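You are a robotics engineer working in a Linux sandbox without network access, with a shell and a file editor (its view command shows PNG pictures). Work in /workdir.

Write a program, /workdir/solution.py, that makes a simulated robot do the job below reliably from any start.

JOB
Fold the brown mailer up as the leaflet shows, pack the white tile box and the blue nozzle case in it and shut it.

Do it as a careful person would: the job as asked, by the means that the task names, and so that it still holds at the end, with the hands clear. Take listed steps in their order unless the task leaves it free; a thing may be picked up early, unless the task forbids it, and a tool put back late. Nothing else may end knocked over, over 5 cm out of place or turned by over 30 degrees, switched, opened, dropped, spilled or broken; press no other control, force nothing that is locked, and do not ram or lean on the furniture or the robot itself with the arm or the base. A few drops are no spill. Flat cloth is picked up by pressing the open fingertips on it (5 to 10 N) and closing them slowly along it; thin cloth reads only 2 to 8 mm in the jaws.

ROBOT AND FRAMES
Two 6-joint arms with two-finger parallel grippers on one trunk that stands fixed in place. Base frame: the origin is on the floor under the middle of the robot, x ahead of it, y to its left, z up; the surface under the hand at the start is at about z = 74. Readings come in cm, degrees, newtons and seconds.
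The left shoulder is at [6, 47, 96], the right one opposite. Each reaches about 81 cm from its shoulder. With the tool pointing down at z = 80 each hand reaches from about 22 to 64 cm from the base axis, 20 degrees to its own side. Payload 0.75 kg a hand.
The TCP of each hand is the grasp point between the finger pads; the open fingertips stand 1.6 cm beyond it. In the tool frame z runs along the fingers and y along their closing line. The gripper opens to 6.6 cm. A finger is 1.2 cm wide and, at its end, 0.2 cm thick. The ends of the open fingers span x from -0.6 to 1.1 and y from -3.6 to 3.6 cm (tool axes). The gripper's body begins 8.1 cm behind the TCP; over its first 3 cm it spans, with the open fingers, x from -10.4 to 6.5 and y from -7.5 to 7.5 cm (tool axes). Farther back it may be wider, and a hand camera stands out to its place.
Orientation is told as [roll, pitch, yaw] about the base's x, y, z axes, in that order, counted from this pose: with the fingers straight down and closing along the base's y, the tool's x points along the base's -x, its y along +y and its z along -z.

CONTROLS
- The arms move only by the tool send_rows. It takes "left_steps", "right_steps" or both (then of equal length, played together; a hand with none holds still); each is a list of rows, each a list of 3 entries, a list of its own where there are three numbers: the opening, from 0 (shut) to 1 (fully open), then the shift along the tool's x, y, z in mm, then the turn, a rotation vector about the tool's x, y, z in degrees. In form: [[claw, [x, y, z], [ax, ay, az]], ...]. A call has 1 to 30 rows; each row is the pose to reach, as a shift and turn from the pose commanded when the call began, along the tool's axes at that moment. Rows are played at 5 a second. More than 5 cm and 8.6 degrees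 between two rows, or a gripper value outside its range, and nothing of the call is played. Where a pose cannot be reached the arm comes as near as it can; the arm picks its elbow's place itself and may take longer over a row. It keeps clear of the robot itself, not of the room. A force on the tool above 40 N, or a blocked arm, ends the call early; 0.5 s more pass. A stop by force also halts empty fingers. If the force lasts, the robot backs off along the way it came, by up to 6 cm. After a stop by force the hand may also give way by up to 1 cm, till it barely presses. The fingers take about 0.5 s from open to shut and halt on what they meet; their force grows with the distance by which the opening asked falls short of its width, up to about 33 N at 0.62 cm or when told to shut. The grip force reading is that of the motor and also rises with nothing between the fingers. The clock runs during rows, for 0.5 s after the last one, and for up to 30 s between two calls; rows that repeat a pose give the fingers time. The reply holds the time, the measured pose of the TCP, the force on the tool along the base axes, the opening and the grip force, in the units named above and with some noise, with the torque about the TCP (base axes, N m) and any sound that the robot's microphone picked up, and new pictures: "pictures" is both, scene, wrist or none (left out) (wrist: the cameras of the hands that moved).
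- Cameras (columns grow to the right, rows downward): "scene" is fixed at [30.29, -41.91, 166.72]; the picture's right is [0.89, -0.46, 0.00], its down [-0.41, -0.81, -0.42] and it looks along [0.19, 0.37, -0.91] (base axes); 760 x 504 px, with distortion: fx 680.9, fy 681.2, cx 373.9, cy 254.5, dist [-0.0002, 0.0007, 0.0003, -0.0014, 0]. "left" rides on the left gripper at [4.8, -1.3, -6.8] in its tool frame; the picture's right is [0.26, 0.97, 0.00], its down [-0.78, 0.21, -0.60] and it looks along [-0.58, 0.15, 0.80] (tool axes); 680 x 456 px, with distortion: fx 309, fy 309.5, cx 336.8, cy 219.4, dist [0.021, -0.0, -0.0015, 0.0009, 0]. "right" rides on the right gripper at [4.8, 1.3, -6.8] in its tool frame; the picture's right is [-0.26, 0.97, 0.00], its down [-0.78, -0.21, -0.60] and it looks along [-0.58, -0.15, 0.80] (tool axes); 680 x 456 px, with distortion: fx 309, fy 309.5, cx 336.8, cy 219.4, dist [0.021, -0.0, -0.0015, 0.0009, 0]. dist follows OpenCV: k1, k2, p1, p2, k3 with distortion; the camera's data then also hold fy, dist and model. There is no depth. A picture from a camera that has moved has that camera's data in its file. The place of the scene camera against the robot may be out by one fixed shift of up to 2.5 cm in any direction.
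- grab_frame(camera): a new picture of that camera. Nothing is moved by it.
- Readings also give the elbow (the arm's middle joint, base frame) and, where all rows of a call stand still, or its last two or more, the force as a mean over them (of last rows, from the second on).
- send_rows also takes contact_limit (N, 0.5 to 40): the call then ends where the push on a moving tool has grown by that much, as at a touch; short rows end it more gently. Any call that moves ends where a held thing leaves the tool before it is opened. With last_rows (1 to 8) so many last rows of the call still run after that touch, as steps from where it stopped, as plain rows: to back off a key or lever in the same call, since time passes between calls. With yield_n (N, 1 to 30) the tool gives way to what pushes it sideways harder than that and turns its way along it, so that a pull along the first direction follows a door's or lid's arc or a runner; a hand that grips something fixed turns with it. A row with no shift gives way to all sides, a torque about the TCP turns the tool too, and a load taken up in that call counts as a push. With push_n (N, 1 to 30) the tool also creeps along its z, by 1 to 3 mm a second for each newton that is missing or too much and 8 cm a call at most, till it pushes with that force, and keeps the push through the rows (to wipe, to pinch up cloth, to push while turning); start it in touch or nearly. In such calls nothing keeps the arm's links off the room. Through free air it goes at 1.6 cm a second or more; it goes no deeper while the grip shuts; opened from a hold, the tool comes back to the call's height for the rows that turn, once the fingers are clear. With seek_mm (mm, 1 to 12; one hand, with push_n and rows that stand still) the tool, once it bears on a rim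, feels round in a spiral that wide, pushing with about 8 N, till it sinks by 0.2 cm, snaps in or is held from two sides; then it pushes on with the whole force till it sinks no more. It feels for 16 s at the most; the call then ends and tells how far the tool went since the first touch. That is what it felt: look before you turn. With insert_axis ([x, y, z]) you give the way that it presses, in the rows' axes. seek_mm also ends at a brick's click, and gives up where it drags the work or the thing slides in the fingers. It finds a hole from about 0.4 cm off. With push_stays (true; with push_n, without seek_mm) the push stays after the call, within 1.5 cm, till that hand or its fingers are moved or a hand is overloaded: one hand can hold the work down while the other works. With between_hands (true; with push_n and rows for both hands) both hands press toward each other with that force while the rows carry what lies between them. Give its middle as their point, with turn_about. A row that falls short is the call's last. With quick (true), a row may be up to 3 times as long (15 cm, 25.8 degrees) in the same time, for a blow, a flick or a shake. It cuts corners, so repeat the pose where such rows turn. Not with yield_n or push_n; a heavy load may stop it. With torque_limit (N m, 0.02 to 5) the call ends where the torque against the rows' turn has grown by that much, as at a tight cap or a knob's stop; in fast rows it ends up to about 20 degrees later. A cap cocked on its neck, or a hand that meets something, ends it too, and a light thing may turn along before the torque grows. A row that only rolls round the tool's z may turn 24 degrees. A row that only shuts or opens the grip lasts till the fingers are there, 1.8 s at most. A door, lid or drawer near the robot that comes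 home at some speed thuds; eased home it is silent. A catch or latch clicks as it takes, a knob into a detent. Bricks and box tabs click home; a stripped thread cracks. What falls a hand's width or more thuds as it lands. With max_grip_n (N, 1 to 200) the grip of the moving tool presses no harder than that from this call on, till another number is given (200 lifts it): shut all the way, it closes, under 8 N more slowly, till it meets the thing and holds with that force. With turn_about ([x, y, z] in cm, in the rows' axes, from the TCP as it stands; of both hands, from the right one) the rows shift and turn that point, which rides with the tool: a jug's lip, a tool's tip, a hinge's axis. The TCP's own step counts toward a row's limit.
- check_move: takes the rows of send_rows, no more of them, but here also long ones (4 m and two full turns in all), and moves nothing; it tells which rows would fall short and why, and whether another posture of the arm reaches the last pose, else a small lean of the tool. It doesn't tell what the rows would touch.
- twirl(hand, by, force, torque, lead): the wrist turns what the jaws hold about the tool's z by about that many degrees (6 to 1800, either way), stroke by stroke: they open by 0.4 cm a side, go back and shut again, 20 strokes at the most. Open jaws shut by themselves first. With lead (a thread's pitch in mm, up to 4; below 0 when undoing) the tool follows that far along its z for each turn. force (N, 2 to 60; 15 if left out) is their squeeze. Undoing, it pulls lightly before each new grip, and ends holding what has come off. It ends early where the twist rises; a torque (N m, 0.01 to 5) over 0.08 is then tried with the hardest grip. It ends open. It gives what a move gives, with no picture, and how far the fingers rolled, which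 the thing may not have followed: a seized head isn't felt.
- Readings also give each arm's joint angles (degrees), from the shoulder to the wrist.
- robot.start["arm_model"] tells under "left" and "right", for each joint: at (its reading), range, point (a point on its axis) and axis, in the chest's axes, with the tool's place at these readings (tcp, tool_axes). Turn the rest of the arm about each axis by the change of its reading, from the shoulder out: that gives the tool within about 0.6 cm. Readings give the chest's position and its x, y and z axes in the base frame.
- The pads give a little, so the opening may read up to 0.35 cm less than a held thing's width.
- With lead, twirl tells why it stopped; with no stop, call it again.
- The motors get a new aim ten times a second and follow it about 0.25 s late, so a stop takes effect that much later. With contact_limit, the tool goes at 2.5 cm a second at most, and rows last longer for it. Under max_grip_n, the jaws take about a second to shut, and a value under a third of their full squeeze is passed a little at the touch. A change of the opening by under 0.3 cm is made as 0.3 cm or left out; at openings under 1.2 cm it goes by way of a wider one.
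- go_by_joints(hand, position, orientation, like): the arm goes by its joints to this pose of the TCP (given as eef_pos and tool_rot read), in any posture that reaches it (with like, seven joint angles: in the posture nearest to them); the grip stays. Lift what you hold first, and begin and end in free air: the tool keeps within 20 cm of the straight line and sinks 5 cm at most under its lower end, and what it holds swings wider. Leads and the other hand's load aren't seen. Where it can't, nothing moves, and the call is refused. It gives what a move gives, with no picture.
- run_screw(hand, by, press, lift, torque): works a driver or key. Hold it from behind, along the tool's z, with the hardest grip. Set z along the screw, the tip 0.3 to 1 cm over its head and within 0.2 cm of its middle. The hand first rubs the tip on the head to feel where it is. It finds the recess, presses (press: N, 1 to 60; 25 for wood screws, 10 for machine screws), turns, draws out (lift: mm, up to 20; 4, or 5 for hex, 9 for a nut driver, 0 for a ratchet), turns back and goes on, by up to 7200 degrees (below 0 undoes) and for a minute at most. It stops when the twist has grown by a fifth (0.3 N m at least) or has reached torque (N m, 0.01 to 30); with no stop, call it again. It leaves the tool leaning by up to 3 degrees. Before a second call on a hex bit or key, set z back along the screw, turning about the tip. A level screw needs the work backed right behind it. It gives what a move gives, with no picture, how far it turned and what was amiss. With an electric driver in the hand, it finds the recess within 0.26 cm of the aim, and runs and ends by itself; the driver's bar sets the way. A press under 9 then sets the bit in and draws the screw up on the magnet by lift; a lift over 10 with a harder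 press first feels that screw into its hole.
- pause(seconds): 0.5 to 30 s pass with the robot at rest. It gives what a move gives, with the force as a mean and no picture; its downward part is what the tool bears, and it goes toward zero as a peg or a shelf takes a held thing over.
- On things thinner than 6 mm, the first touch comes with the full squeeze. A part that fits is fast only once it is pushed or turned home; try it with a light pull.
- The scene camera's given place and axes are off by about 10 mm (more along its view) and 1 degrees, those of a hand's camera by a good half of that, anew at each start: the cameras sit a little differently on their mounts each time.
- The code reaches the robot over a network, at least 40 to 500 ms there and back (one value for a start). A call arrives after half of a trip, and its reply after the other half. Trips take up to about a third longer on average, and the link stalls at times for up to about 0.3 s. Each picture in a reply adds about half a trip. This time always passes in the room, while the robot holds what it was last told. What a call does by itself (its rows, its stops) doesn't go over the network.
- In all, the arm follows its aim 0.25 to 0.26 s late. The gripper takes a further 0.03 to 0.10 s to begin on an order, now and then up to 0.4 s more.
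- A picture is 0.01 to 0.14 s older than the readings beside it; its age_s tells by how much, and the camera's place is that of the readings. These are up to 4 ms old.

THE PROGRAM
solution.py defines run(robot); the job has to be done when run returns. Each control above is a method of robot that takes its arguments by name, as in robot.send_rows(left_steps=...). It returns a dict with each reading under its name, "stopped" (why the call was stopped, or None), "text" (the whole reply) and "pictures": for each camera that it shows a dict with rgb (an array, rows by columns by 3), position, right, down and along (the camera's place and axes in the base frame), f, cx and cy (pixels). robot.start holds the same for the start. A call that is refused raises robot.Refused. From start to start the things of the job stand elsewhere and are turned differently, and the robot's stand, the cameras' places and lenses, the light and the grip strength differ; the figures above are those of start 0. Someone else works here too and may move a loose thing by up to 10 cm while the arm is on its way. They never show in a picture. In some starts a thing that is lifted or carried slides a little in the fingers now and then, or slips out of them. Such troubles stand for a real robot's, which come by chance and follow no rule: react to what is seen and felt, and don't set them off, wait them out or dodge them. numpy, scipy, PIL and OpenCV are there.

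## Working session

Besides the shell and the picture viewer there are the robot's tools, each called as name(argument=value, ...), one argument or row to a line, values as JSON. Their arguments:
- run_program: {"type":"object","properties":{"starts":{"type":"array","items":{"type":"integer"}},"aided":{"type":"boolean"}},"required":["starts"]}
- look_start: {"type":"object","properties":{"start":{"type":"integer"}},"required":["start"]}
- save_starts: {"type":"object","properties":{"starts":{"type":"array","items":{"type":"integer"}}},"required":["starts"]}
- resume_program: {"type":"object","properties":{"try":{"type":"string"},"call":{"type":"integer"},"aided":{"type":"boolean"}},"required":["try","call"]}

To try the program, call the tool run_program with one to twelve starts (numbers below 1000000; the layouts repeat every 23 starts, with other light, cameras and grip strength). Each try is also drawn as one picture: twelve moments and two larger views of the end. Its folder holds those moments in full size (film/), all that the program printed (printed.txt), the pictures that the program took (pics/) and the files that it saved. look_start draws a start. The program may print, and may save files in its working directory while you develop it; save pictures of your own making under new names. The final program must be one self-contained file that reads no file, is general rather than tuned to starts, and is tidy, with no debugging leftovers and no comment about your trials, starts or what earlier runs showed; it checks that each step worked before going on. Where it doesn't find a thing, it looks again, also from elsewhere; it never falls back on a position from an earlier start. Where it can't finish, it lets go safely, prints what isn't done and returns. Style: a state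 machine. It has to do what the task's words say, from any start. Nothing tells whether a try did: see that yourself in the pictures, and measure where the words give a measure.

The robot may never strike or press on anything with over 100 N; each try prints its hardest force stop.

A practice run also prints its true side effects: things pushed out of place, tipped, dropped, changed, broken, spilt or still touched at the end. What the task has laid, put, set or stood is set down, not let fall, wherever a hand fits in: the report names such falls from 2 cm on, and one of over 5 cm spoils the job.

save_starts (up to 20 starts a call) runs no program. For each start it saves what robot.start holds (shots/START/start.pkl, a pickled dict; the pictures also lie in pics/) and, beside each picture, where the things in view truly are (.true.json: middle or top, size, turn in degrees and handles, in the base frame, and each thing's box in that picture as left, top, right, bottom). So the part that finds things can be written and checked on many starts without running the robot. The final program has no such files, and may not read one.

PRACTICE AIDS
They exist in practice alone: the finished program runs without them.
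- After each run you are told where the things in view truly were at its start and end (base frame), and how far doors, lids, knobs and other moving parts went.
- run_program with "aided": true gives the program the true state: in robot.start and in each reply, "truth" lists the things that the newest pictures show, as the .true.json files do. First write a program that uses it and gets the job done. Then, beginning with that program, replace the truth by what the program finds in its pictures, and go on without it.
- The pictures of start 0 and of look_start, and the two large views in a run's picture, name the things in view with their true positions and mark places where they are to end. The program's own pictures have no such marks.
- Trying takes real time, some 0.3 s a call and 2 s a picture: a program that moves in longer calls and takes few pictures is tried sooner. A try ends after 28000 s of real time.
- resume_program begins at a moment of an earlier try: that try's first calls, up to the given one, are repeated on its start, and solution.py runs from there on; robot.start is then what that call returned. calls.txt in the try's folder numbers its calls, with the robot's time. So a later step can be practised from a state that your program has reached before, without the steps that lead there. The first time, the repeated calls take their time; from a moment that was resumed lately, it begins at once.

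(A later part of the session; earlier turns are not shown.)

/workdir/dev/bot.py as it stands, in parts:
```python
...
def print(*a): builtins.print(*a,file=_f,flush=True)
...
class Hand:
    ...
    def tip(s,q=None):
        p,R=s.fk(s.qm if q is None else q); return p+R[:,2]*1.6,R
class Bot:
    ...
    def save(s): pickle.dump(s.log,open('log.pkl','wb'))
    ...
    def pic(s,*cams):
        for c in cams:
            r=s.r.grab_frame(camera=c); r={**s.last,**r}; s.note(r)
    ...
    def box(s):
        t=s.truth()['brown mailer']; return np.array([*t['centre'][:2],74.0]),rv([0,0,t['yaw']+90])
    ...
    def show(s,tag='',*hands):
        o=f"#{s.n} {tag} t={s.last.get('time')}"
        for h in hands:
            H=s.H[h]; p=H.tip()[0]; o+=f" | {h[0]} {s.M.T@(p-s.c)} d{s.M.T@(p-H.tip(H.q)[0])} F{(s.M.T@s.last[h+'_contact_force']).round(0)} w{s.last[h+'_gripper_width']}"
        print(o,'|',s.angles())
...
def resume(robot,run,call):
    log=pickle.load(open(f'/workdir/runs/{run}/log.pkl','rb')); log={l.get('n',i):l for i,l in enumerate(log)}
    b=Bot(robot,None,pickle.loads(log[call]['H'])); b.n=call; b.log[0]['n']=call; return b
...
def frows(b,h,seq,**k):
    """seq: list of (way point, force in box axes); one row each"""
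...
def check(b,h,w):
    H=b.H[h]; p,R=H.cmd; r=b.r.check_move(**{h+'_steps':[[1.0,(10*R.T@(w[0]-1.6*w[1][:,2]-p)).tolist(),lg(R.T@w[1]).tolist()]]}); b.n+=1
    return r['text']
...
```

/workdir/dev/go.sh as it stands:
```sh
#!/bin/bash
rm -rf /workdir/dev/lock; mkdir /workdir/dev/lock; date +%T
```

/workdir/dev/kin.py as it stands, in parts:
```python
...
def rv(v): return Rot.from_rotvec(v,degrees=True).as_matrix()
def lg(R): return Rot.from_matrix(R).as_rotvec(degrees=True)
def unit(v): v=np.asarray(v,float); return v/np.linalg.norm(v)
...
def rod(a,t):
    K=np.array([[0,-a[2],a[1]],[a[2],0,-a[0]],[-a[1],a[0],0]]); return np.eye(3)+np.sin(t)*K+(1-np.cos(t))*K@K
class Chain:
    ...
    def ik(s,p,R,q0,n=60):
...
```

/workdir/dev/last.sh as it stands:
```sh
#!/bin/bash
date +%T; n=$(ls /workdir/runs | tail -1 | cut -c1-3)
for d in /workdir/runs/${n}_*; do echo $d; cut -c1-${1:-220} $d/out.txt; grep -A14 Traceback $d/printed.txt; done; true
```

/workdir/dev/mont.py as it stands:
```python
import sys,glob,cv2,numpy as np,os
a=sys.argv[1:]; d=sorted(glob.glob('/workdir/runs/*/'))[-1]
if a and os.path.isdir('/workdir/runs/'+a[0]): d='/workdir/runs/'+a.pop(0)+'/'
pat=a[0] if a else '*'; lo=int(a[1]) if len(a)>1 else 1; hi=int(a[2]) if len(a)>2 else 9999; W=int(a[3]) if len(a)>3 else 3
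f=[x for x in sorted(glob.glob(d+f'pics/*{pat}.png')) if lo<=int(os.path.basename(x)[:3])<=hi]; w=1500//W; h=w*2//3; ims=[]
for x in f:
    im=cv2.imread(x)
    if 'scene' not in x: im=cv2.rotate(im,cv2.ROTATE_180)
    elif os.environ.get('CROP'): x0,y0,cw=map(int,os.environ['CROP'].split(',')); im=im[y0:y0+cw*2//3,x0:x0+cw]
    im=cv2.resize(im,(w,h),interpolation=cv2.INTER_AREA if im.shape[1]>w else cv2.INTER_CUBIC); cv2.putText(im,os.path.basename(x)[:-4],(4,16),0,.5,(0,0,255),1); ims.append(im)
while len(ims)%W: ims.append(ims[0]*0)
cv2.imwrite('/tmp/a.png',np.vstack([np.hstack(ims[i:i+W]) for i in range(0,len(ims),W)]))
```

```bash
cd /workdir; dev/last.sh 500; python3 dev/mont.py '*' 1 999 2
```

```text
08:51:44
/workdir/runs/018_start11
#16 pinch 18.5 t=39.0 | r [ 8.48 -8.92  1.39] d[0.24 0.15 0.19] F[-6. -6.  6.] w0.2 | box[32.7, 6.0, 74.3] -91.0 t0 RBE=43
#17 15 18.6 t=40.7 | r [ 7.52 -8.91  2.04] d[-0.13  0.17  0.02] F[10.  8. -9.] w0.2 | box[31.0, 5.1, 74.4] -84.0 t2 RBE=44 BW=4
[ 41.14  40.88 100.47  83.55  29.6  -41.69]
#18 30 18.8 t=42.2 | r [ 6.9  -9.08  2.82] d[-0.22  0.1   0.18] F[ 8.  7. -9.] w0.23 | box[29.6, 3.9, 74.6] -77.0 t4 RBE=43 BW=10
[ 40.76  39.72 103.38  90.92  31.43 -61.44]
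#19 60 21.9 t=44.4 | r [ 5.78 -9.27  3.69] d[-0.06  0.11  0.31] F[ 8.  7. -6.] w0.27 | box[27.3, 0.6, 74.6] -58.0 t5 RBE=50 BW=27 FW=5
[ 41.12  37.87 106.8   96.45  32.63 -95.18]
#20 90 20.6 t=47.4 | r [ 5.26 -9.64  4.03] d[ 0.62 -0.14  0.49] F[ 6.  5. -6.] w0.59 | box[27.0, -4.0, 74.4] -34.0 t2 RBE=67 BW=43 FW=2
[  41.58   36.45  109.32  100.25   31.95 -134.33]
#21 105 21.3 t=49.1 | r [ 5.87 -9.97  4.46] d[ 1.8  -0.51  0.96] F[10.  5. -5.] w0.97 | box[28.0, -4.7, 74.7] -31.0 t4 RBE=70 BW=48 FW=1
[  41.09   35.72  110.17  102.82   31.58 -152.61]
IK FAIL left [26.35 17.47 85.23] [  56.56    3.31  151.93  175.     24.95 -175.  ] 1.6 5
IK FAIL left [26.96 15.07 84.53] [  61.33    9.78  150.05  175.     33.92 -175.  ] 4.2 13
IK FAIL left [27.57 12.64 83.81] [  65.69   16.1   147.86  175.     42.58 -175.  ] 6.8 21
  !! ['left hand out of reach, approached as far as the arm can: row 4 (row 4: joint 4, 6 at its end (1 is at the shoulder); short by 4.2 cm and 6.0 degrees)']
#27 neg 15 t=59.0 | r [ 6.77 -9.6   4.4 ] d[ 1.74 -0.15  0.86] F[-4. -4.  6.] w0.74 | box[28.4, -4.8, 74.7] -30.0 t4 RBE=59 BW=44 FW=1
#28 neg 30 t=61.0 | r [ 7.18 -9.47  4.42] d[ 1.79 -0.18  0.88] F[-5. -4.  6.] w1.09 | box[28.8, -4.9, 74.8] -28.0 t4 RBE=52 BW=44 LBE=1 FW=1
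#29 neg 45 t=62.8 | r [ 7.37 -9.5   4.23] d[ 1.66 -0.44  0.69] F[-6. -6.  6.] w1.09 | box[29.0, -4.6, 74.9] -26.0 t5 RBE=42 BW=54 LBE=-1 FW=1
#33 lid 5 t=72.6 | l [ 3.    0.16 12.82] d[ 0.56 -0.11 -0.03] F[-7.  8.  3.] w0.0 | box[29.1, -4.8, 74.7] -26.0 t4 RBE=73 L=1 BW=63 LLW=1 FW=4 LBE=-1
#34 lid 7 t=74.6 | l [ 5.45  0.37 13.24] d[ 0.21 -0.33  0.36] F[-11.  10.   6.] w0.0 | box[29.4, -5.0, 74.9] -29.0 t5 RBE=74 ROW=1 L=2 BW=60 LLW=1 RFE=2 FW=4 LBE=-1
#35 lid 9 t=76.5 | l [ 8.51  1.1  13.32] d[ 0.55 -0.05  0.39] F[-10.  10.   7.] w0.0 | box[29.8, -4.8, 75.2] -34.0 t6 RBE=74 TF=-1 ROW=4 L=1 BW=59 RFE=4 LLW=1 FW=3 LBE=-1
Traceback (most recent call last):
  File "solution.py", line 21, in run
    b.move(left=[W([-2,12,20],[0,0,-1],[-1,0,0],1)])
    ~~~~~~^^^^^^^^^^^^^^^^^^^^^^^^^^^^^^^^^^^^^^^^^^
  File "/workdir/dev/bot.py", line 64, in move
    return s.play({h:s.dense(h,w,step,turn) for h,w in(('left',left),('right',right)) if w},**k)
           ~~~~~~^^^^^^^^^^^^^^^^^^^^^^^^^^^^^^^^^^^^^^^^^^^^^^^^^^^^^^^^^^^^^^^^^^^^^^^^^^^^^^^
  File "/workdir/dev/bot.py", line 55, in play
    r=s.note(s.r.send_rows(**a,**k))
             ~~~~~~~~~~~~~^^^^^^^^^
```

View /tmp/a.png

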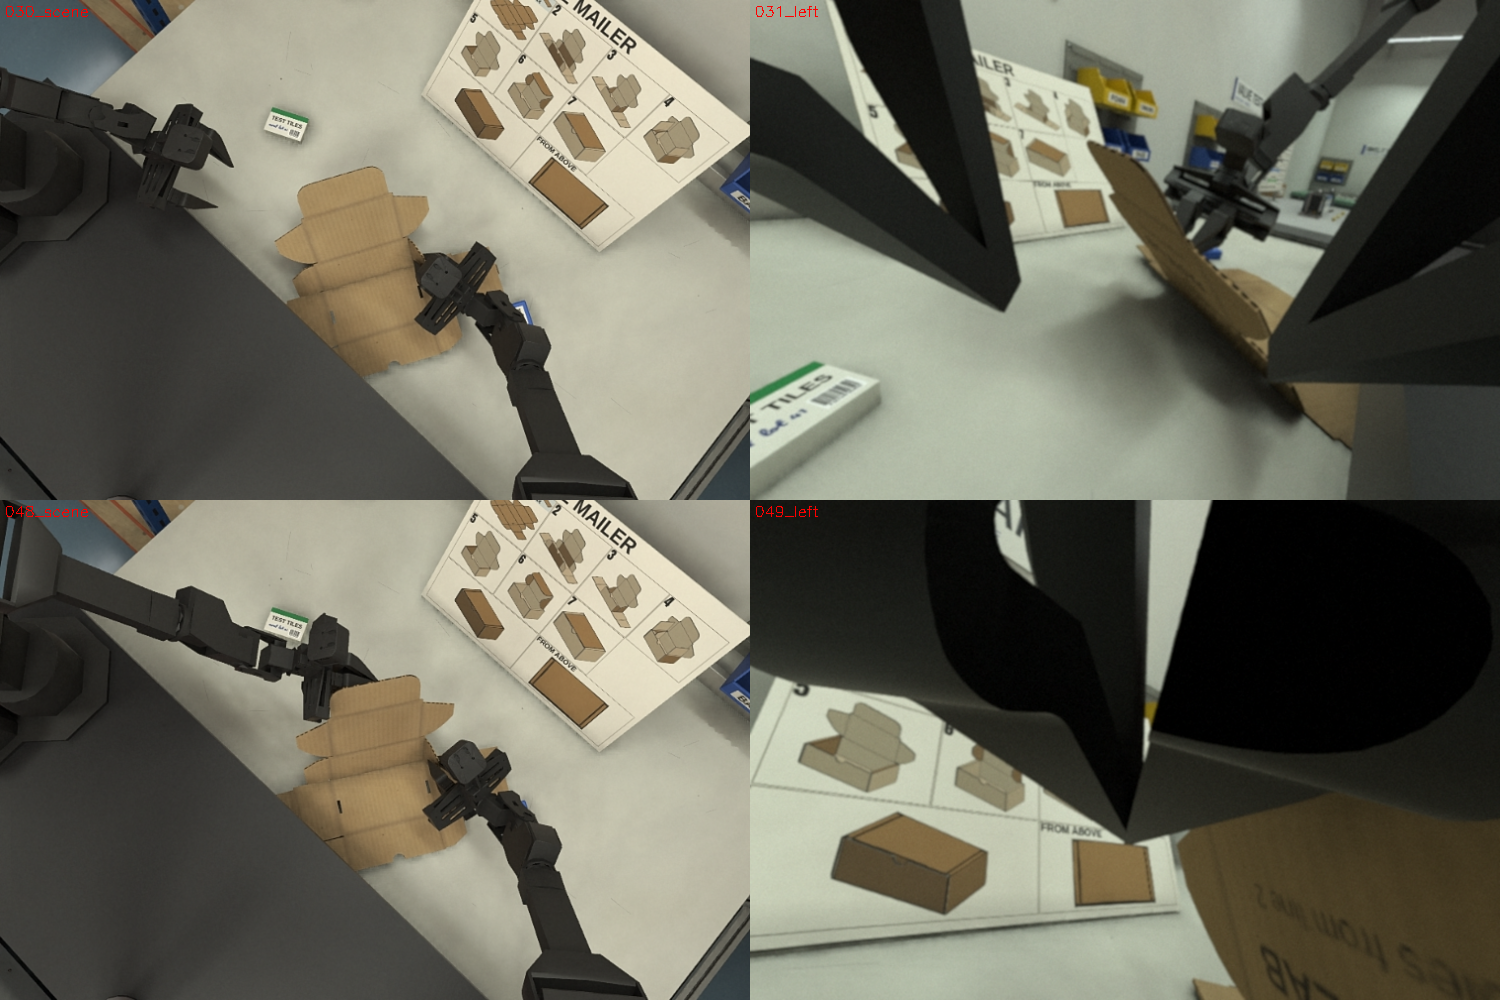

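```bash
cd /workdir; cat > dev/geo.py <<'E'
import numpy as np, cv2, pickle
from kin import *
np.set_printoptions(precision=2,suppress=True,linewidth=170)
def cs(a): return np.cos(np.radians(a)),np.sin(np.radians(a))
def arc(cx,cy,r,a0,a1,n): return [(cx+r*np.cos(a),cy+r*np.sin(a)) for a in np.radians(np.linspace(a0,a1,n))]
def rect(x0,x1,y0,y1): return [(x0,y0),(x1,y0),(x1,y1),(x0,y1)]
def sym(h): return h+[(x,-y) for x,y in h[::-1]]
PAN={'base':(None,None,None,rect(-4.64,4.64,-8.33,8.33)),
 'F':('base',(-4.64,0),(-1,0),sym(arc(-10.7,0,1.1,15,90,4)+[(-10.7,8),(-4.64,8)])),
 'B':('base',(4.64,0),(1,0),rect(4.64,10.75,-8,8)),
 'L':('B',(10.75,0),(1,0),rect(10.75,19.7,-7.2,7.2)),
 'T':('L',(19.7,0),(1,0),sym([(19.7,6.7)]+arc(22.9,4.4,2.3,90,0,5)))}
for n,s in(('l',1),('r',-1)):
    m=lambda P,sx=1:[(sx*x,s*y) for x,y in P]
    ear=[(4.95,8),(10.55,8),(10.45,9.7),(8.9,12.2),(5.3,12.2),(4.95,11.9)]
    PAN[n+'FE']=('F',(0,8*s),(0,s),m(ear,-1)); PAN[n+'BE']=('B',(0,8*s),(0,s),m(ear))
    PAN[n+'W']=('L',(0,7.2*s),(0,s),m([(10.95,7.2),(11.6,9.2),(13,11),(14.9,12.3),(17.2,12.3),(19.1,7.2)]))
    PAN[n+'O']=('base',(0,8.33*s),(0,s),m(rect(-4.78,4.78,8.33,14.43)))
    PAN[n+'P']=(n+'O',(0,14.43*s),(0,s),m(rect(-4.38,4.38,14.43,15.1)))
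    PAN[n+'I']=(n+'P',(0,15.1*s),(0,s),m([(-4.35,15.1),(4.35,15.1),(4.05,21.05),(-4.05,21.05)]))
def frames(A):
    T={}
    for n,(par,pt,d,_) in PAN.items():
        if par is None: T[n]=(np.eye(3),np.zeros(3)); continue
        R,t=T[par]; Q=rod(np.array([d[1],-d[0],0.]),np.radians(A.get(n,0))); p=np.array([*pt,.14]); T[n]=(R@Q,t+R@(p-Q@p))
    return T
def on(A,n,x,y,z=.14): R,t=frames(A)[n]; return R@[x,y,z]+t
DT={}
for n,v in PAN.items():
    im=np.full((700,700),255,np.uint8); cv2.fillPoly(im,[np.round((np.array(v[3])+35)*10).astype(np.int32)],0); DT[n]=cv2.distanceTransform(im,cv2.DIST_L2,5)/10
def blk(x0,x1,y0,y1,b0,b1,d=.6):
    g=[np.linspace(a,b,max(2,int(abs(b-a)/d)+1)) for a,b in((x0,x1),(y0,y1),(-b0,-b1))]; P=np.stack(np.meshgrid(*g,indexing='ij'),-1)
    k=np.ones(P.shape[:3],bool); k[1:-1,1:-1,1:-1]=0; return P[k]
def fing():
    o=[]
    for b in np.arange(0,9.7,.35):
        u=min(b/7,1); o.append(blk(-.1-2.7*u,1+1.3*u,0,.25+2.45*u,b,b+.01,.4))
    return np.vstack(o)
FG=fing()
def parts(g,hand):
    w=3.3*g; cy=-1.3 if hand=='left' else 1.3; f=FG+[0,w,0]; near=FG[:,2]>-1.3
    P={'tip+':f[near],'tip-':f[near]*[1,-1,1],'f+':f[~near],'f-':f[~near]*[1,-1,1],'rail':blk(-3.3,3.3,-7.6,7.6,9.7,12.3),'cam':blk(3.5,6.3,cy-1.4,cy+1.4,7.8,10.5),
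       'mount':blk(-10.6,-4,-2.2,2.2,11,15.5),'body':blk(-3.3,3.3,-3.5,3.5,12.3,24,1.)}
    return P
def cloud(p,R,g,hand): return {k:v@R.T+p for k,v in parts(g,hand).items()}
def clear(p,R,g,hand,A,lim=1.0):
    T=frames(A); out={}
    for k,P in cloud(p,R,g,hand).items():
        if P[:,2].min()<lim and k[:3]!='tip': out[k+'/table']=round(P[:,2].min(),1)
        for n,(Q,t) in T.items():
            if n=='base' or (abs(Q[2,2]-1)<1e-6 and abs(t[2])<1e-6): continue
            U=(P-t)@Q; ij=np.clip(np.round((U[:,:2]+35)*10).astype(int),0,699); d=DT[n][ij[:,1],ij[:,0]]; dz=U[:,2]-.14
            D=np.hypot(d,np.maximum(np.abs(dz)-.14,0)); m=D.min()
            if m<lim:
                z=dz[d==0]
                if len(z) and z.min()<.14 and z.max()>-.14: m=-min(z.max()+.14,.14-z.min())
                out[k+'/'+n]=round(m,1)
    return out
def apart(a,b):
    from scipy.spatial import cKDTree
    P=np.vstack(list(cloud(*a,'left').values())); Q=np.vstack(list(cloud(*b,'right').values())); return round(cKDTree(P).query(Q)[0].min(),1)
def tool(z,x):
    z=unit(z); x=np.array(x,float); x=unit(x-z*(x@z)); return np.stack([x,np.cross(z,x),z],1)
_s=pickle.load(open('/workdir/shots/11/start.pkl','rb')); CH={h:Chain(_s['arm_model'][h]) for h in('left','right')}
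def joints(h,p,R,q0=None,c=(32,0,74)):
    P=np.array(c)+p-1.6*R[:,2]
    if q0 is not None: return CH[h].ik(P,R,q0)
    best=None
    for j4 in(0,70,-70):
        for j7 in(0,110,-110):
            r=CH[h].ik(P,R,[45,30,100,j4,50,j7]); k=r[1]+r[2]+(r[0][4]<0)*.5
            if best is None or k<best[0]-1e-2: best=(k,r)
    return best[1]
def aim(az,el,roll,sy):
    """az: 0 = straight from own side, + = from the lid's side; roll 0 = camera below; + turns the camera toward +X"""
    ca,sa=cs(az); ce,se=cs(el); b=np.array([sa*ce,sy*ca*ce,se]); x0=np.array([sa*se,sy*ca*se,-ce]); t=np.array([ca,-sy*sa,0]); c,s=cs(roll)
    return tool(-b,c*x0+s*t)
def fmt(d): return ' '.join(f'{k}={v}' for k,v in d.items())
E
cat > /tmp/d1.py <<'E'
import sys; sys.path.insert(0,'/workdir/dev')
from geo import *
# stage 2 pusher on the back wall, closed right hand
for az,el,roll in ((15,33,0),(30,35,0),(45,35,0),(30,35,-40),(30,35,40),(45,40,0),(45,40,-40),(60,40,0)):
    print('--',az,el,roll); q=None
    for th in (50,70,90,120,150,165):
        k=max(0,(th-90)/75); R=aim(az*(1-k*.7),el+k*15,roll*(1-k),-1); A={'B':th,'rBE':15}
        p=on(A,'B',9,-5.5,-.35)-R[:,0]*.45; q,e1,e2=joints('right',p,R,q); print(th,q.round(0),round(e1+e2,1),fmt(clear(p,R,0,'right',A,.5)))
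E
python3 /tmp/d1.py
```

```text
-- 15 33 0
50 [  32.   47.   93.   78.   55. -131.] 0.0 tip+/B=-0.9 tip-/B=-0.5 tip-/L=0.3 f+/B=-0.9 f+/L=0.3 f+/rBE=-1.1 f+/rW=0.2 f-/B=-0.8 f-/L=-1.0 f-/rBE=0.0 f-/rW=-2.5 rail/rW=-2.1
70 [  33.   44.   96.   79.   54. -131.] 0.0 tip+/B=-0.6 tip-/B=-0.0 f+/B=-1.0 f+/L=-0.4 f+/rBE=-0.8 f+/rW=-0.7 f-/B=-0.1 f-/L=-0.3 f-/rBE=0.5 f-/rW=-0.9 rail/rW=-4.1
90 [  34.   42.   99.   81.   53. -133.] 0.0 tip+/B=-0.2 tip+/L=0.4 tip-/B=0.3 f+/B=-0.3 f+/L=-0.5 f+/rBE=-0.2 f+/rW=-1.2 rail/rW=-0.0
120 [  38.   37.  106.   83.   44. -131.] 0.0 tip+/B=-0.0 tip-/B=0.2 f+/B=0.1 f+/rBE=0.2
150 [  43.   35.  110.   84.   35. -127.] 0.0 tip+/B=-0.1 tip-/B=0.0 f+/B=0.4
165 [  45.   35.  111.   84.   31. -124.] 0.0 tip+/B=-0.1 tip-/B=0.0
-- 30 35 0
50 [  32.   52.   79.   63.   67. -125.] 0.0 tip+/B=-0.8 tip-/B=-0.4 tip-/L=0.3 f+/B=-1.3 f+/L=-0.3 f+/rBE=-1.1 f+/rW=-1.3 f-/B=-0.7 f-/L=-1.4 f-/rW=-2.6 rail/rW=-5.2
70 [  33.   50.   82.   64.   66. -125.] 0.0 tip+/B=-0.5 tip+/L=0.4 tip-/B=0.0 tip-/L=0.4 f+/B=-0.7 f+/L=-0.9 f+/rBE=0.0 f+/rW=-2.3 f-/B=0.0 f-/L=-0.0 f-/rW=-0.1 rail/rW=-2.6
90 [  34.   47.   86.   65.   64. -127.] 0.0 tip+/B=-0.0 tip+/L=0.4 tip-/B=0.2 f+/B=-0.0 f+/L=-0.0 f+/rBE=0.4 f+/rW=-0.1 rail/rW=0.4
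120 [  37.   40.   98.   69.   51. -125.] 0.0 tip+/B=0.1 tip-/B=0.3 f+/B=0.4
150 [  42.   37.  106.   73.   39. -121.] 0.0 tip+/B=-0.1 tip-/B=0.1
165 [  44.   36.  108.   74.   33. -118.] 0.0 tip+/B=-0.0 tip-/B=0.0
-- 45 35 0
50 [  32.   60.   61.   54.   81. -123.] 0.0 tip+/B=-0.7 tip-/B=-0.4 tip-/L=0.3 f+/B=-1.2 f+/L=-1.3 f+/rBE=0.1 f+/rW=-2.9 f-/B=-0.5 f-/L=-1.2 f-/rW=-1.8 rail/L=0.1 rail/T=0.1 rail/rW=-3.9
70 [  33.   57.   66.   54.   80. -124.] 0.0 tip+/B=-0.3 tip+/L=0.4 tip-/B=-0.0 tip-/L=0.4 f+/B=-0.4 f+/L=-0.5 f+/rBE=0.5 f+/rW=-1.2 f-/B=0.1 f-/L=0.1 f-/rW=0.4 rail/rW=0.1 mount/T=0.1
90 [  34.   54.   71.   55.   78. -125.] 0.0 tip+/B=-0.0 tip+/L=0.4 tip-/B=0.1 f+/B=0.2 f+/L=0.2 f+/rW=0.4
120 [  37.   44.   90.   60.   60. -124.] 0.0 tip+/B=0.1 tip-/B=0.3
150 [  41.   38.  102.   66.   44. -121.] 0.0 tip+/B=-0.0 tip-/B=0.1
165 [  44.   37.  106.   69.   36. -118.] 0.0 tip+/B=-0.0 tip-/B=0.0
-- 30 35 -40
50 [ 32.  53.  78.  63.  67. -84.] 0.0 tip+/B=-0.5 tip+/L=0.4 tip-/B=0.2 tip-/L=0.4 f+/B=-0.7 f+/L=-0.5 f+/rBE=-0.7 f+/rW=-0.5 f-/B=0.1 f-/L=-0.2 f-/rBE=0.3 f-/rW=-0.6 rail/rW=-7.7 mount/T=-0.8
70 [ 33.  50.  81.  64.  66. -85.] 0.0 tip+/B=-0.1 tip+/L=0.3 tip-/B=0.3 f+/B=-0.4 f+/L=-0.4 f+/rBE=-0.4 f+/rW=-1.1 rail/rW=-2.8
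90 [ 33.  48.  85.  65.  65. -86.] 0.0 tip+/B=-0.0 tip-/B=0.2 f+/B=0.0 f+/L=0.4 f+/rBE=0.1 f+/rW=0.3 rail/rW=0.4
120 [  37.   40.   98.   69.   51. -101.] 0.0 tip+/B=-0.1 tip-/B=0.1 f+/B=0.3
150 [  42.   37.  106.   73.   39. -113.] 0.0 tip+/B=-0.1 tip-/B=0.0
165 [  44.   36.  108.   74.   33. -118.] 0.0 tip+/B=-0.0 tip-/B=0.0
-- 30 35 40
50 [  32.   52.   80.   63.   66. -165.] 0.0 tip+/B=-0.7 tip-/B=-0.7 f+/B=-1.5 f+/L=0.1 f+/rBE=-1.5 f+/rW=-2.1 f-/B=-1.3 f-/L=-1.7 f-/rW=-2.2 rail/T=0.3 rail/rW=-3.0
70 [  33.   49.   83.   64.   65. -166.] 0.0 tip+/B=-0.5 tip-/B=-0.4 tip-/L=0.4 f+/B=-0.9 f+/L=-0.5 f+/rBE=-0.9 f+/rW=-1.8 f-/B=-0.5 f-/L=-0.6 f-/rW=-1.4 rail/rW=-1.3
90 [  34.   47.   87.   65.   64. -167.] 0.0 tip+/B=-0.3 tip-/B=-0.1 tip-/L=0.4 f+/B=-0.3 f+/L=0.1 f+/rBE=0.1 f+/rW=-0.5 f-/B=0.1 f-/L=0.1 f-/rW=0.2
120 [  38.   40.   99.   69.   51. -149.] 0.0 tip+/B=0.1 tip+/L=0.5 tip-/B=0.3 f+/B=0.4 f+/L=0.4
150 [  42.   36.  106.   73.   39. -129.] 0.0 tip+/B=-0.0 tip-/B=0.1
165 [  44.   36.  108.   74.   33. -118.] 0.0 tip+/B=-0.0 tip-/B=0.0
-- 45 40 0
50 [  34.   58.   63.   50.   78. -121.] 0.0 tip+/B=-0.8 tip-/B=-0.5 tip-/L=0.3 f+/B=-1.3 f+/L=-1.1 f+/rBE=0.1 f+/rW=-2.2 f-/B=-0.7 f-/L=-1.9 f-/rW=-2.4 rail/L=-1.3 rail/T=-1.0 rail/rW=-5.3
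70 [  34.   55.   67.   51.   77. -122.] 0.0 tip+/B=-0.4 tip+/L=0.4 tip-/B=-0.0 tip-/L=0.4 f+/B=-0.5 f+/L=-0.8 f+/rW=-1.7 f-/B=0.0 f-/L=0.0 f-/rW=0.1 rail/rW=-0.8 mount/T=-0.1
90 [  35.   52.   72.   51.   75. -123.] 0.0 tip+/B=-0.1 tip+/L=0.4 tip-/B=0.1 f+/B=0.1 f+/L=0.1 f+/rW=0.3
120 [  38.   42.   90.   55.   58. -119.] 0.0 tip+/B=0.2 tip-/B=0.3
150 [  43.   37.  101.   58.   42. -112.] 0.0 tip+/B=0.0 tip-/B=0.1
165 [  45.   36.  104.   59.   35. -106.] 0.0 tip+/B=0.0 tip-/B=0.1
-- 45 40 -40
50 [ 34.  59.  62.  50.  79. -80.] 0.0 tip+/B=-0.5 tip+/L=0.4 tip-/B=0.1 tip-/L=0.4 f+/B=-0.7 f+/L=-0.7 f+/rBE=0.1 f+/rW=-1.2 f-/B=0.0 f-/L=-0.6 f-/rW=-0.6 rail/L=0.3 rail/rW=-8.0 mount/T=-1.1
70 [ 34.  56.  66.  50.  77. -81.] 0.0 tip+/B=-0.0 tip+/L=0.3 tip-/B=0.3 f+/B=-0.0 f+/L=-0.5 f+/rBE=0.1 f+/rW=-0.5 rail/rW=-1.1 mount/T=0.3
90 [ 35.  53.  71.  51.  76. -82.] 0.0 tip+/B=0.1 tip-/B=0.3 f+/B=0.4
120 [ 38.  43.  89.  55.  58. -95.] 0.0 tip+/B=0.0 tip-/B=0.2
150 [  43.   37.  100.   58.   42. -104.] 0.0 tip+/B=-0.0 tip-/B=0.1
165 [  45.   36.  104.   59.   35. -106.] 0.0 tip+/B=0.0 tip-/B=0.1
-- 60 40 0
50 [  35.   69.   41.   44.   95. -121.] 0.0 tip+/B=-0.7 tip-/B=-0.4 tip-/L=0.4 f+/B=-0.9 f+/L=-2.0 f+/rW=-3.0 f-/B=-0.5 f-/L=-2.0 f-/rW=-1.9 rail/L=-1.8 rail/T=-1.3 rail/rW=-3.9 body/T=-0.6
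70 [  36.   64.   48.   44.   93. -123.] 0.0 tip+/B=-0.3 tip+/L=0.4 tip-/B=-0.1 tip-/L=0.4 f+/B=-0.3 f+/L=-0.4 f+/rW=-0.6 f-/B=0.1 f-/L=0.1 rail/rW=0.4 mount/T=-2.9
90 [  36.   61.   55.   45.   90. -124.] 0.0 tip+/B=-0.1 tip+/L=0.5 tip-/B=0.0 f+/B=0.3 f+/L=0.3
120 [  38.   47.   81.   49.   67. -121.] 0.0 tip+/B=0.1 tip-/B=0.3
150 [  42.   39.   97.   54.   47. -113.] 0.0 tip+/B=0.0 tip-/B=0.2
165 [  45.   37.  102.   56.   38. -108.] 0.0 tip+/B=0.0 tip-/B=0.1
```

```bash
cd /workdir; cat >> dev/geo.py <<'E'
def fingerpose(p,R,g,side):
    y=R[:,1]*np.sign(R[:,1]@side); return np.array(p,float)-y*3.3*g-R[:,0]*.45
E
cat > /tmp/d1.py <<'E'
import sys; sys.path.insert(0,'/workdir/dev')
from geo import *
for sx,W,E in((1,'B','rBE'),(-1,'F','rFE')):
  print('paddle',W); q=None
  for th,az,el,roll in ((0,0,36,-90),(20,0,34,-75),(45,5,32,-50),(70,10,32,-25),(95,15,34,-10),(125,15,38,0)):
    R=aim(az*sx,el,roll if sx>0 else -90+(th/125)*50,-1); A={W:th,E:35 if th<50 else 10}
    if sx<0: A['B']=66
    n=frames(A)[W][0]@[0,0,-1]
    p=fingerpose(on(A,W,sx*8.6,-6.3 if th else -8.6,-.1 if th else .3),R,1,n); q,e1,e2=joints('right',p,R,q); print(th,q.round(0),round(e1+e2,1),fmt(clear(p,R,1,'right',A,.5)))
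print('holder')
for az,el,c in ((-25,55,(-5.2,.6)),(-25,50,(-5.2,2)),(-10,50,(-5.4,2)),(-35,55,(-4.7,1))):
    R=aim(az,el,0,1); p=np.array([*c,.8]); print(az,el,joints('left',p,R)[0].round(0),[fmt(clear(p,R,1,'left',{'B':th},.3)) for th in(100,115,125)])
for az,el,c,g in ((-15,55,(1.2,2),.55),(-15,60,(1.,2),.6),(0,60,(1.,2),.6),(0,50,(1.,3),.6)):
    R=aim(az,el,0,1); p=np.array([*c,.8]); print(az,el,joints('left',p,R)[0].round(0),[fmt(clear(p,R,g,'left',{'B':64,'F':th},.3)) for th in(100,115,125)])
E
python3 /tmp/d1.py
```

```text
paddle B
0 [ 33.  42. 103.  92.  43. -45.] 0.0 tip-/rBE=0.1 f-/rBE=0.0
20 [ 36.  42. 102.  96.  42. -60.] 0.0 tip-/B=-0.6 tip-/rBE=0.4 f-/B=-0.4 f-/rBE=-0.9
45 [ 36.  40. 105.  94.  47. -88.] 0.0 tip-/B=-0.3 tip-/rBE=0.4 f-/B=-0.5 f-/L=0.3 f-/rBE=-0.6 f-/rW=-1.1
70 [  35.   38.  108.   91.   50. -114.] 0.0 tip-/B=0.0 tip-/rBE=0.4 f-/B=-0.0 f-/L=0.1 f-/rBE=0.0 f-/rW=-0.2 rail/rW=0.1
95 [  36.   38.  109.   86.   51. -129.] 0.0 tip-/B=0.0 f-/B=0.4 f-/rBE=0.4 rail/rW=0.3
125 [  39.   36.  113.   86.   46. -139.] 0.0 tip-/B=-0.1 f+/rW=0.1
paddle F
0 [ 52.  31. 132. 132.  42. -75.] 0.0 tip-/rFE=0.1 f-/rFE=0.0
20 [ 55.  31. 130. 134.  42. -82.] 0.0 tip-/F=-0.8 tip-/rFE=0.4 f-/F=-0.5 f-/rFE=-1.7
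45 [ 56.  29. 133. 142.  42. -95.] 0.0 tip-/F=-1.0 tip-/rFE=0.4 f-/F=-0.9 f-/rFE=-1.6
70 [  49.   37.  134.  145.   50. -111.] 0.0 tip+/F=-0.9 f+/F=-1.3 f+/rFE=-1.6 f-/table=-1.3 f-/rFE=0.5 rail/table=-0.4
95 [  49.   34.  133.  149.   44. -120.] 0.0 tip+/F=-0.4 f+/F=-0.4 f+/rFE=-0.1 f-/table=-0.3
125 [  46.   33.  128.  140.   36. -125.] 0.0 tip+/F=-0.0 f-/table=0.2
holder
-25 55 [  66.   34.  112. -151.    1.  152.] ['', 'rail/L=-1.0 rail/lW=-1.1 mount/T=-1.1', 'f+/L=-1.2 f+/lW=-0.2 rail/L=-3.1 rail/T=-0.3 rail/lW=-3.5 mount/L=0.1 mount/T=-4.0 body/L=0.2 body/T=-0.7']
-25 50 [ 65.  33. 118.   1. -12.  -1.] ['', 'rail/lW=-0.6 mount/T=-0.4', 'f+/L=-0.4 f+/lW=-0.7 rail/L=0.1 rail/lW=-2.9 mount/T=-4.0']
-10 50 [  60.   34.  117.  125.   16. -142.] ['', 'f+/L=0.1 f+/lW=0.3 rail/L=-1.6 rail/lW=-2.1 mount/T=-0.7', 'f+/L=-1.8 f+/lW=-1.6 rail/L=-3.4 rail/lW=-4.3 mount/L=-0.4 mount/T=-4.0 body/lW=-0.4']
-35 55 [ 68.  34. 112. -92.   8. 103.] ['', 'rail/L=0.3 rail/lW=-0.4 mount/T=-1.4', 'f+/L=-0.8 f+/lW=-0.5 rail/L=-1.5 rail/T=0.1 rail/lW=-2.8 mount/L=0.3 mount/T=-3.8 body/T=-0.0']
-15 55 [ 54.  37. 106.  72.  12. -89.] ['f-/F=-1.5 cam/lFE=-0.4', 'f-/F=-3.0 cam/lFE=-1.7', 'f-/F=-2.5 cam/lFE=-1.0']
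-15 60 [ 55.  37. 103.  40.  15. -57.] ['f-/F=-1.6 cam/F=0.1 cam/lFE=-0.5', 'f-/F=-2.6 cam/lFE=-0.7', 'f-/F=-2.1 cam/lFE=0.1']
0 60 [ 52.  39.  99.  47.  25. -78.] ['f-/F=-0.2 rail/L=0.2 rail/lW=-0.5', 'f-/F=-1.9 rail/L=0.2 rail/lW=-0.5', 'f-/F=-2.4 rail/L=0.2 rail/lW=-0.5 cam/lFE=0.2']
0 50 [  48.   38.  107.   84.   26. -117.] ['f-/F=-0.2 f-/lFE=-0.2 rail/lW=-0.6', 'f-/F=-1.9 f-/lFE=-1.9 rail/lW=-0.6', 'f-/F=-2.6 f-/lFE=-1.1 rail/lW=-0.6 cam/lFE=0.1']
```

```bash
cd /workdir; cat >> dev/bot.py <<'E'
import geo
from geo import aim,on,frames,fingerpose
def P(b,p,R,g): return (b.c+b.M@np.array(p,float),b.M@R,g)
def path(b,h,keys,step=.7,turn=6,**k):
    """keys: (p,R,g,F) in box axes; interpolated from the present command"""
    H=b.H[h]; p,R=H.tip(H.q); g=H.g; F=b.M.T@H.F; seq=[]
    for key in keys:
        p2,R2,g2=P(b,*key[:3]); F2=np.array(key[3] if len(key)>3 else [0,0,0],float); v=lg(R.T@R2)
        n=int(max(1,np.ceil(np.linalg.norm(p2-p)/step),np.ceil(np.linalg.norm(v)/turn),np.ceil(np.linalg.norm((F2-F)*[1,1,.4])/2.5)))
        for u in (np.arange(n)+1)/n: seq.append(((p+(p2-p)*u,R@rv(v*u),g+(g2-g)*u),F+(F2-F)*u))
        p,R,g,F=p2,R2,g2,F2
    return frows(b,h,seq,**k)
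def hold(b,h,p,R,g=1,N=18,up=4):
    z=.28+max(0,-R[2,0]); path(b,h,[([*p,z+up],R,g)],step=3.5,turn=7); path(b,h,[([*p,z+.9],R,g),([*p,z],R,g),([*p,z],R,g,[0,0,-N])],step=1.2)
def lift(b,h,d):
    H=b.H[h]; p,R=H.tip(H.q); p=b.M.T@(p-b.c); R=b.M.T@R; path(b,h,[(p,R,H.g),(p+d,R,H.g)],step=2)
E
dev/go.sh
cat > solution.py <<'E'
import sys; sys.path.insert(0,'/workdir/dev')
from bot import *
def run(robot):
    b=resume(robot,'017_start11',7); b.c,b.M=b.box(); h='right'
    try: body(b,robot,h)
    finally: b.save()
def body(b,robot,h):
    lift(b,'left',[0,0,4]); b.c,b.M=b.box()
    hold(b,'left',[-5.4,2],aim(0,57,0,1))
    R=aim(0,36,-90,-1); D=[0,0,-1]; f=lambda p,F=[0,0,0]:(fingerpose(p,R,1,D),R,1,F)
    path(b,h,[f([8.3,-13.3,3])],step=2); path(b,h,[f([8.3,-13,.35]),f([8.3,-9.4,.35])]); b.show('in',h)
    path(b,h,[f([8.3,-8.6,.35],[0,2,0])],step=.3); b.show('root',h)
    path(b,h,[f([8.3,-8.0,1.2],[0,2.5,.5])],step=.2); b.show('up',h)
    def pad(th,az,el,roll,N):
        R=aim(az,el,roll,-1); A={'B':th}; n=frames(A)['B'][0]@[0,0,-1]
        return fingerpose(on(A,'B',8.6,-6.3,-.1),R,1,n),R,1,-n*N
    for a in ((20,0,34,-75,.7),(45,5,32,-50,1.3),(70,10,32,-25,1.7),(95,15,34,-10,2),(110,15,36,-5,2),(125,15,38,0,2)):
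        path(b,h,[pad(*a)]); b.show(f'{a[0]}',h)
    b.pic('scene')
    path(b,h,[pad(95,15,34,-10,1),pad(60,10,32,-25,0)],step=1.2); b.show('back',h)
    p,R,g,F=pad(60,10,32,-25,0); path(b,h,[(p-R[:,2]*8,R,1)],step=2); b.show('out',h); b.pic('scene')
    def push(th,az,el,N,off=0):
        R=aim(az,el,-20*(th<100),-1); A={'B':th}; n=frames(A)['B'][0]@[0,0,-1]
        return on(A,'B',9,-5.5,-.35-off)-R[:,0]*.45,R,0,-n*N
    p,R,g,F=push(62,35,33,0,1.5); path(b,h,[(p+[2,-8,2],R,1),(p+[2,-7,2],R,0)],step=2.5); path(b,h,[(p,R,0)],step=1.5); b.show('behind',h)
    for a in ((90,35,36,1.3),(120,28,42,2),(140,20,47,2),(155,15,50,2),(168,12,52,2)):
        path(b,h,[push(*a)]); b.show(f'push {a[0]}',h)
    b.pic('scene')
    path(b,h,[push(130,25,45,1),push(90,35,38,0,1),push(70,35,38,0,2)],step=1.2); b.show('back',h)
    lift(b,h,[1,-9,5]); b.show('free'); b.pic('scene','right')
    lift(b,'left',[-2,6,8]); b.show('free'); path(b,'left',[([-5,14,14],tool([0,0,-1],[-1,0,0]),1)],step=3)
    for y in (0,20,35):
      for z in (76,86):
        o=[]
        for x in (26,22,18,14,10):
            t=check(b,'left',(np.array([x,y,z]),tool([0,0,-1],[-1,0,0]))); o.append(t[:160] if x==10 else t[:30])
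        print(y,z,o)
E
```

```text
08:55:20
```

resume_program(
  try="017_start11",
  call=7,
  aided=true,
)

```text
start 11: the program ran to its end; ended at 88 s after 61 calls; force stops 0; side effects: none; picture: runs/019_start11/film.png
truly, at the start (base frame, cm): brown mailer middle [32.0, 5.1, 74.1], turned -94.0 degrees; white tile box middle [40.5, 28.8, 74.8], turned -66.0 degrees; brown mailer inside top [32.4, 5.1, 74.3], turned -94.0 degrees; blue nozzle case middle [42.2, -24.0, 74.9], turned -121.0 degrees; brown mailer right inner wall middle [30.8, -13.0, 74.1], turned to -0.0 degrees (shut 90.0, open 0.0); brown mailer right wall top middle [31.0, -9.7, 74.1], turned to -0.0 degrees (shut 90.0, open 0.0); brown mailer left inner wall middle [33.2, 23.1, 74.1], turned to -0.0 degrees (shut 90.0, open 0.0); brown mailer right outer wall middle [31.2, -6.3, 74.1], turned to -0.0 degrees (shut 90.0, open 0.0); brown mailer right back ear middle [38.9, -5.4, 74.1], turned to 0.0 degrees (shut 90.0, open 0.0); brown mailer left wall top middle [33.0, 19.8, 74.1], turned to -0.0 degrees (shut 90.0, open 0.0); brown mailer left back ear middle [40.2, 14.6, 74.1], turned to 0.0 degrees (shut 90.0, open 0.0); brown mailer left outer wall middle [32.8, 16.5, 74.1], turned to -0.0 degrees (shut 90.0, open 0.0); brown mailer right front ear middle [23.8, -4.4, 74.1], turned to -0.0 degrees (shut 90.0, open 0.0); brown mailer left lid wing middle [47.8, 13.5, 74.1], turned to 0.0 degrees (shut 90.0, open 0.0); brown mailer right lid wing middle [46.5, -5.3, 74.1], turned to 0.0 degrees (shut 90.0, open 0.0); brown mailer back wall middle [39.7, 4.6, 74.1], turned to -0.0 degrees (shut 90.0, open 0.0)
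truly, at the end (base frame, cm): brown mailer middle [33.0, 6.4, 74.2], turned -85.0 degrees; white tile box middle [40.5, 28.8, 74.8], turned -66.0 degrees; brown mailer inside top [33.4, 6.5, 74.3], turned -85.0 degrees; blue nozzle case middle [42.2, -24.0, 74.9], turned -121.0 degrees; brown mailer right lid wing middle [44.8, -1.9, 82.5], turned to -6.8 degrees (shut 90.0, open 0.0); brown mailer right back ear middle [39.8, -2.9, 76.8], turned to 16.6 degrees (shut 90.0, open 0.0); brown mailer right inner wall middle [34.6, -11.6, 74.3], turned to 0.2 degrees (shut 90.0, open 0.0); brown mailer right wall top middle [34.3, -8.3, 74.2], turned to 1.2 degrees (shut 90.0, open 0.0); brown mailer right outer wall middle [34.0, -4.9, 74.2], turned to 0.4 degrees (shut 90.0, open 0.0); brown mailer left wall top middle [31.7, 21.2, 74.2], turned to -0.0 degrees (shut 90.0, open 0.0); brown mailer left outer wall middle [32.0, 17.8, 74.2], turned to 0.6 degrees (shut 90.0, open 0.0); brown mailer left front ear middle [24.6, 15.7, 74.2], turned to 0.7 degrees (shut 90.0, open 0.0); brown mailer left inner wall middle [31.4, 24.4, 74.3], turned to -0.0 degrees (shut 90.0, open 0.0); brown mailer left lid wing middle [43.0, 16.8, 82.7], turned to 0.0 degrees (shut 90.0, open 0.0); brown mailer left back ear middle [38.5, 17.0, 76.5], turned to 0.0 degrees (shut 90.0, open 0.0); brown mailer lid middle [43.8, 7.4, 82.7], turned to 0.6 degrees (shut 90.0, open 0.0)
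truly, parts that move: brown mailer right inner wall turns from 90 (shut) to 0 (open) degrees: -0 at the start, -0 to 0.2 on the way, 0.2 at the end; brown mailer right wall top turns from 90 (shut) to 0 (open) degrees: -0 at the start, -0 to 2 on the way, 1.2 at the end; brown mailer left inner wall turns from 90 (shut) to 0 (open) degrees: -0 at the start, -0 to -0 on the way, -0 at the end; brown mailer right outer wall turns from 90 (shut) to 0 (open) degrees: -0 at the start, -2.2 to 0.6 on the way, 0.4 at the end; brown mailer right back ear turns from 90 (shut) to 0 (open) degrees: 0 at the start, 0 to 36.9 on the way, 16.6 at the end; brown mailer left wall top turns from 90 (shut) to 0 (open) degrees: -0 at the start, -0 to -0 on the way, -0 at the end; brown mailer left back ear turns from 90 (shut) to 0 (open) degrees: 0 at the start, 0 to 0 on the way, 0 at the end; brown mailer left outer wall turns from 90 (shut) to 0 (open) degrees: -0 at the start, -0 to 0.8 on the way, 0.6 at the end
```

```bash
cd /workdir; dev/last.sh 400; python3 dev/mont.py '*' 1 999 3
```

```text
09:01:22
/workdir/runs/019_start11
#12 in t=29.9 | r [ 9.01 -7.54  3.11] d[ 0.27 -0.08  0.09] F[-7. -8.  5.] w6.59 | box[32.2, 5.1, 74.2] -93.0 t1 RBE=30 FW=1
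#13 root t=31.4 | r [ 9.02 -6.68  2.99] d[ 0.27 -0.02 -0.03] F[ -6. -12.   4.] w6.59 | box[32.2, 5.2, 74.2] -93.0 t1 RBE=35 FW=1 BW=1
#14 up t=33.6 | r [ 9.05 -6.51  3.22] d[ 0.3  -0.45 -0.65] F[  2.  -5. -14.] w6.59 | box[32.2, 5.2, 74.3] -93.0 t2 RBE=36 FW=2 BW=4
#15 20 t=35.1 | r [ 9.07 -5.56  3.52] d[ 1.05 -1.11 -0.49] F[ -6. -15.   4.] w6.59 | box[32.6, 5.7, 74.3] -90.0 t2 RBE=34 FW=2 BW=8
#16 45 t=37.1 | r [ 7.   -6.15  4.38] d[ 1.29 -1.18 -0.78] F[ 12.   5. -15.] w6.59 | box[32.7, 5.7, 74.4] -90.0 t3 RBE=31 FW=3 BW=26
#17 70 t=39.1 | r [ 4.95 -7.15  4.74] d[ 1.65 -1.31 -0.56] F[ 13.   2. -13.] w6.59 | box[32.7, 5.7, 74.4] -90.0 t3 RBE=20 FW=3 BW=52
#18 95 t=40.9 | r [ 2.92 -7.86  4.66] d[ 1.6  -1.29 -0.29] F[10. -1. -9.] w6.59 | box[32.7, 5.7, 74.3] -90.0 t2 RBE=18 FW=2 BW=81
#19 110 t=42.2 | r [ 1.8  -7.83  4.41] d[ 1.54 -1.11 -0.13] F[13.  3. -6.] w6.59 | box[32.7, 5.7, 74.3] -90.0 t2 RBE=18 FW=2 BW=99
#20 125 t=43.6 | r [ 1.43 -7.67  4.33] d[ 2.13 -0.78  0.45] F[14.  5. -5.] w6.59 | box[32.5, 5.5, 74.3] -91.0 t2 RBE=18 FW=2 BW=100
#22 back t=46.4 | r [ 4.23 -5.84  5.12] d[0.32 0.01 0.14] F[-4. -5.  4.] w6.59 | box[32.5, 5.5, 74.3] -91.0 t2 FW=2 RBE=17 RLW=1 BW=64
#23 out t=48.1 | r [  5.17 -12.66   9.34] d[ 0.09 -0.14  0.12] F[ 7.  7. -9.] w6.59 | box[32.5, 5.4, 74.2] -92.0 t0 RLW=1 RBE=17 BW=49
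#26 behind t=53.5 | r [10.01 -6.32  3.52] d[ 1.57 -1.1   0.11] F[-10. -14.   7.] w0.0 | box[33.0, 6.4, 74.2] -86.0 t0 RBE=17 RLW=4 BW=51 L=4
#27 push 90 t=55.6 | r [ 6.78 -6.34  4.41] d[ 1.67 -1.13 -0.43] F[ 19.   7. -10.] w0.0 | box[33.0, 6.5, 74.3] -85.0 t2 RBE=20 FW=2 RLW=-24 BW=87 L=-4
#28 push 120 t=57.4 | r [ 5.57 -6.73  4.67] d[ 2.83 -1.49  0.17] F[19.  5. -4.] w0.0 | box[32.8, 6.3, 74.5] -86.0 t4 RBE=20 FW=4 RLW=-24 BW=99 LOW=1 L=-2
#29 push 140 t=58.9 | r [ 5.58 -6.77  4.46] d[ 4.08 -1.58  0.84] F[18.  3. -0.] w0.0 | box[32.8, 6.3, 74.4] -87.0 t2 RBE=20 FW=2 RLW=-20 ROW=-1 BW=100 LOW=1 L=-2
#30 push 155 t=60.2 | r [ 5.52 -6.81  4.15] d[ 4.72 -1.65  1.44] F[15. -1.  7.] w0.0 | box[32.8, 6.3, 74.2] -87.0 t1 RBE=20 RLW=-19 ROW=-2 LFE=1 RWT=2 BW=104 LOW=1 L=-2
#31 push 168 t=61.5 | r [ 5.84 -6.78  3.96] d[ 5.44 -1.63  2.16] F[12. -9. 17.] w0.0 | box[32.8, 6.3, 74.2] -87.0 t0 RBE=19 RLW=-19 ROW=-1 LFE=1 RWT=2 BW=102 LOW=1 L=-2
#33 back t=65.1 | r [ 8.96 -5.6   3.68] d[ 0.51 -0.41 -0.04] F[-13. -13.   5.] w0.0 | box[33.0, 6.6, 74.3] -85.0 t1 RBE=22 FW=1 RLW=-14 LFE=1 ROW=1 BW=63 L=2 RWT=1 LOW=1
#34 free t=67.5 | box[33.0, 6.6, 74.2] -85.0 t0 LFE=1 RLW=-7 RBE=17 LOW=1 RWT=1 BW=54
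#37 free t=71.5 | box[33.0, 6.4, 74.2] -85.0 t0 RLW=-7 RBE=17 LFE=1 RWT=1 LOW=1 BW=54
0 76 ['every row is in reach', 'every row is in reach', 'left hand would fall short: ro', 'left hand would fall short: ro', "left hand would fall short: row 1 (row 1: the arm would meet the robot's body; short by 14.1 cm and 2.0 degrees; no clear posture reaches the last pose from her"]
0 86 ['every row is in reach', 'every row is in reach', 'every row is in reach', 'every row is in reach', 'every row is in reach']
20 76 ['every row is in reach', 'every row is in reach', 'left hand would fall short: ro', 'left hand would fall short: ro', "left hand would fall short: row 1 (row 1: the arm would meet the robot's body; short by 10.7 cm and 1.0 degrees; no clear posture reaches the last pose from her"]
20 86 ['every row is in reach', 'every row is in reach', 'every row is in reach', 'every row is in reach', 'every row is in reach']
35 76 ['every row is in reach', 'every row is in reach', 'left hand would fall short: ro', 'left hand would fall short: ro', "left hand would fall short: row 1 (row 1: the arm would meet the robot's body; short by 13.2 cm and 2.0 degrees; no clear posture reaches the last pose from her"]
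35 86 ['every row is in reach', 'every row is in reach', 'every row is in reach', 'left hand would fall short: ro', "left hand would fall short: row 1 (row 1: the arm would meet the robot's body; short by 2.3 cm and 0.0 degrees; no clear posture reaches the last pose from here"]
```

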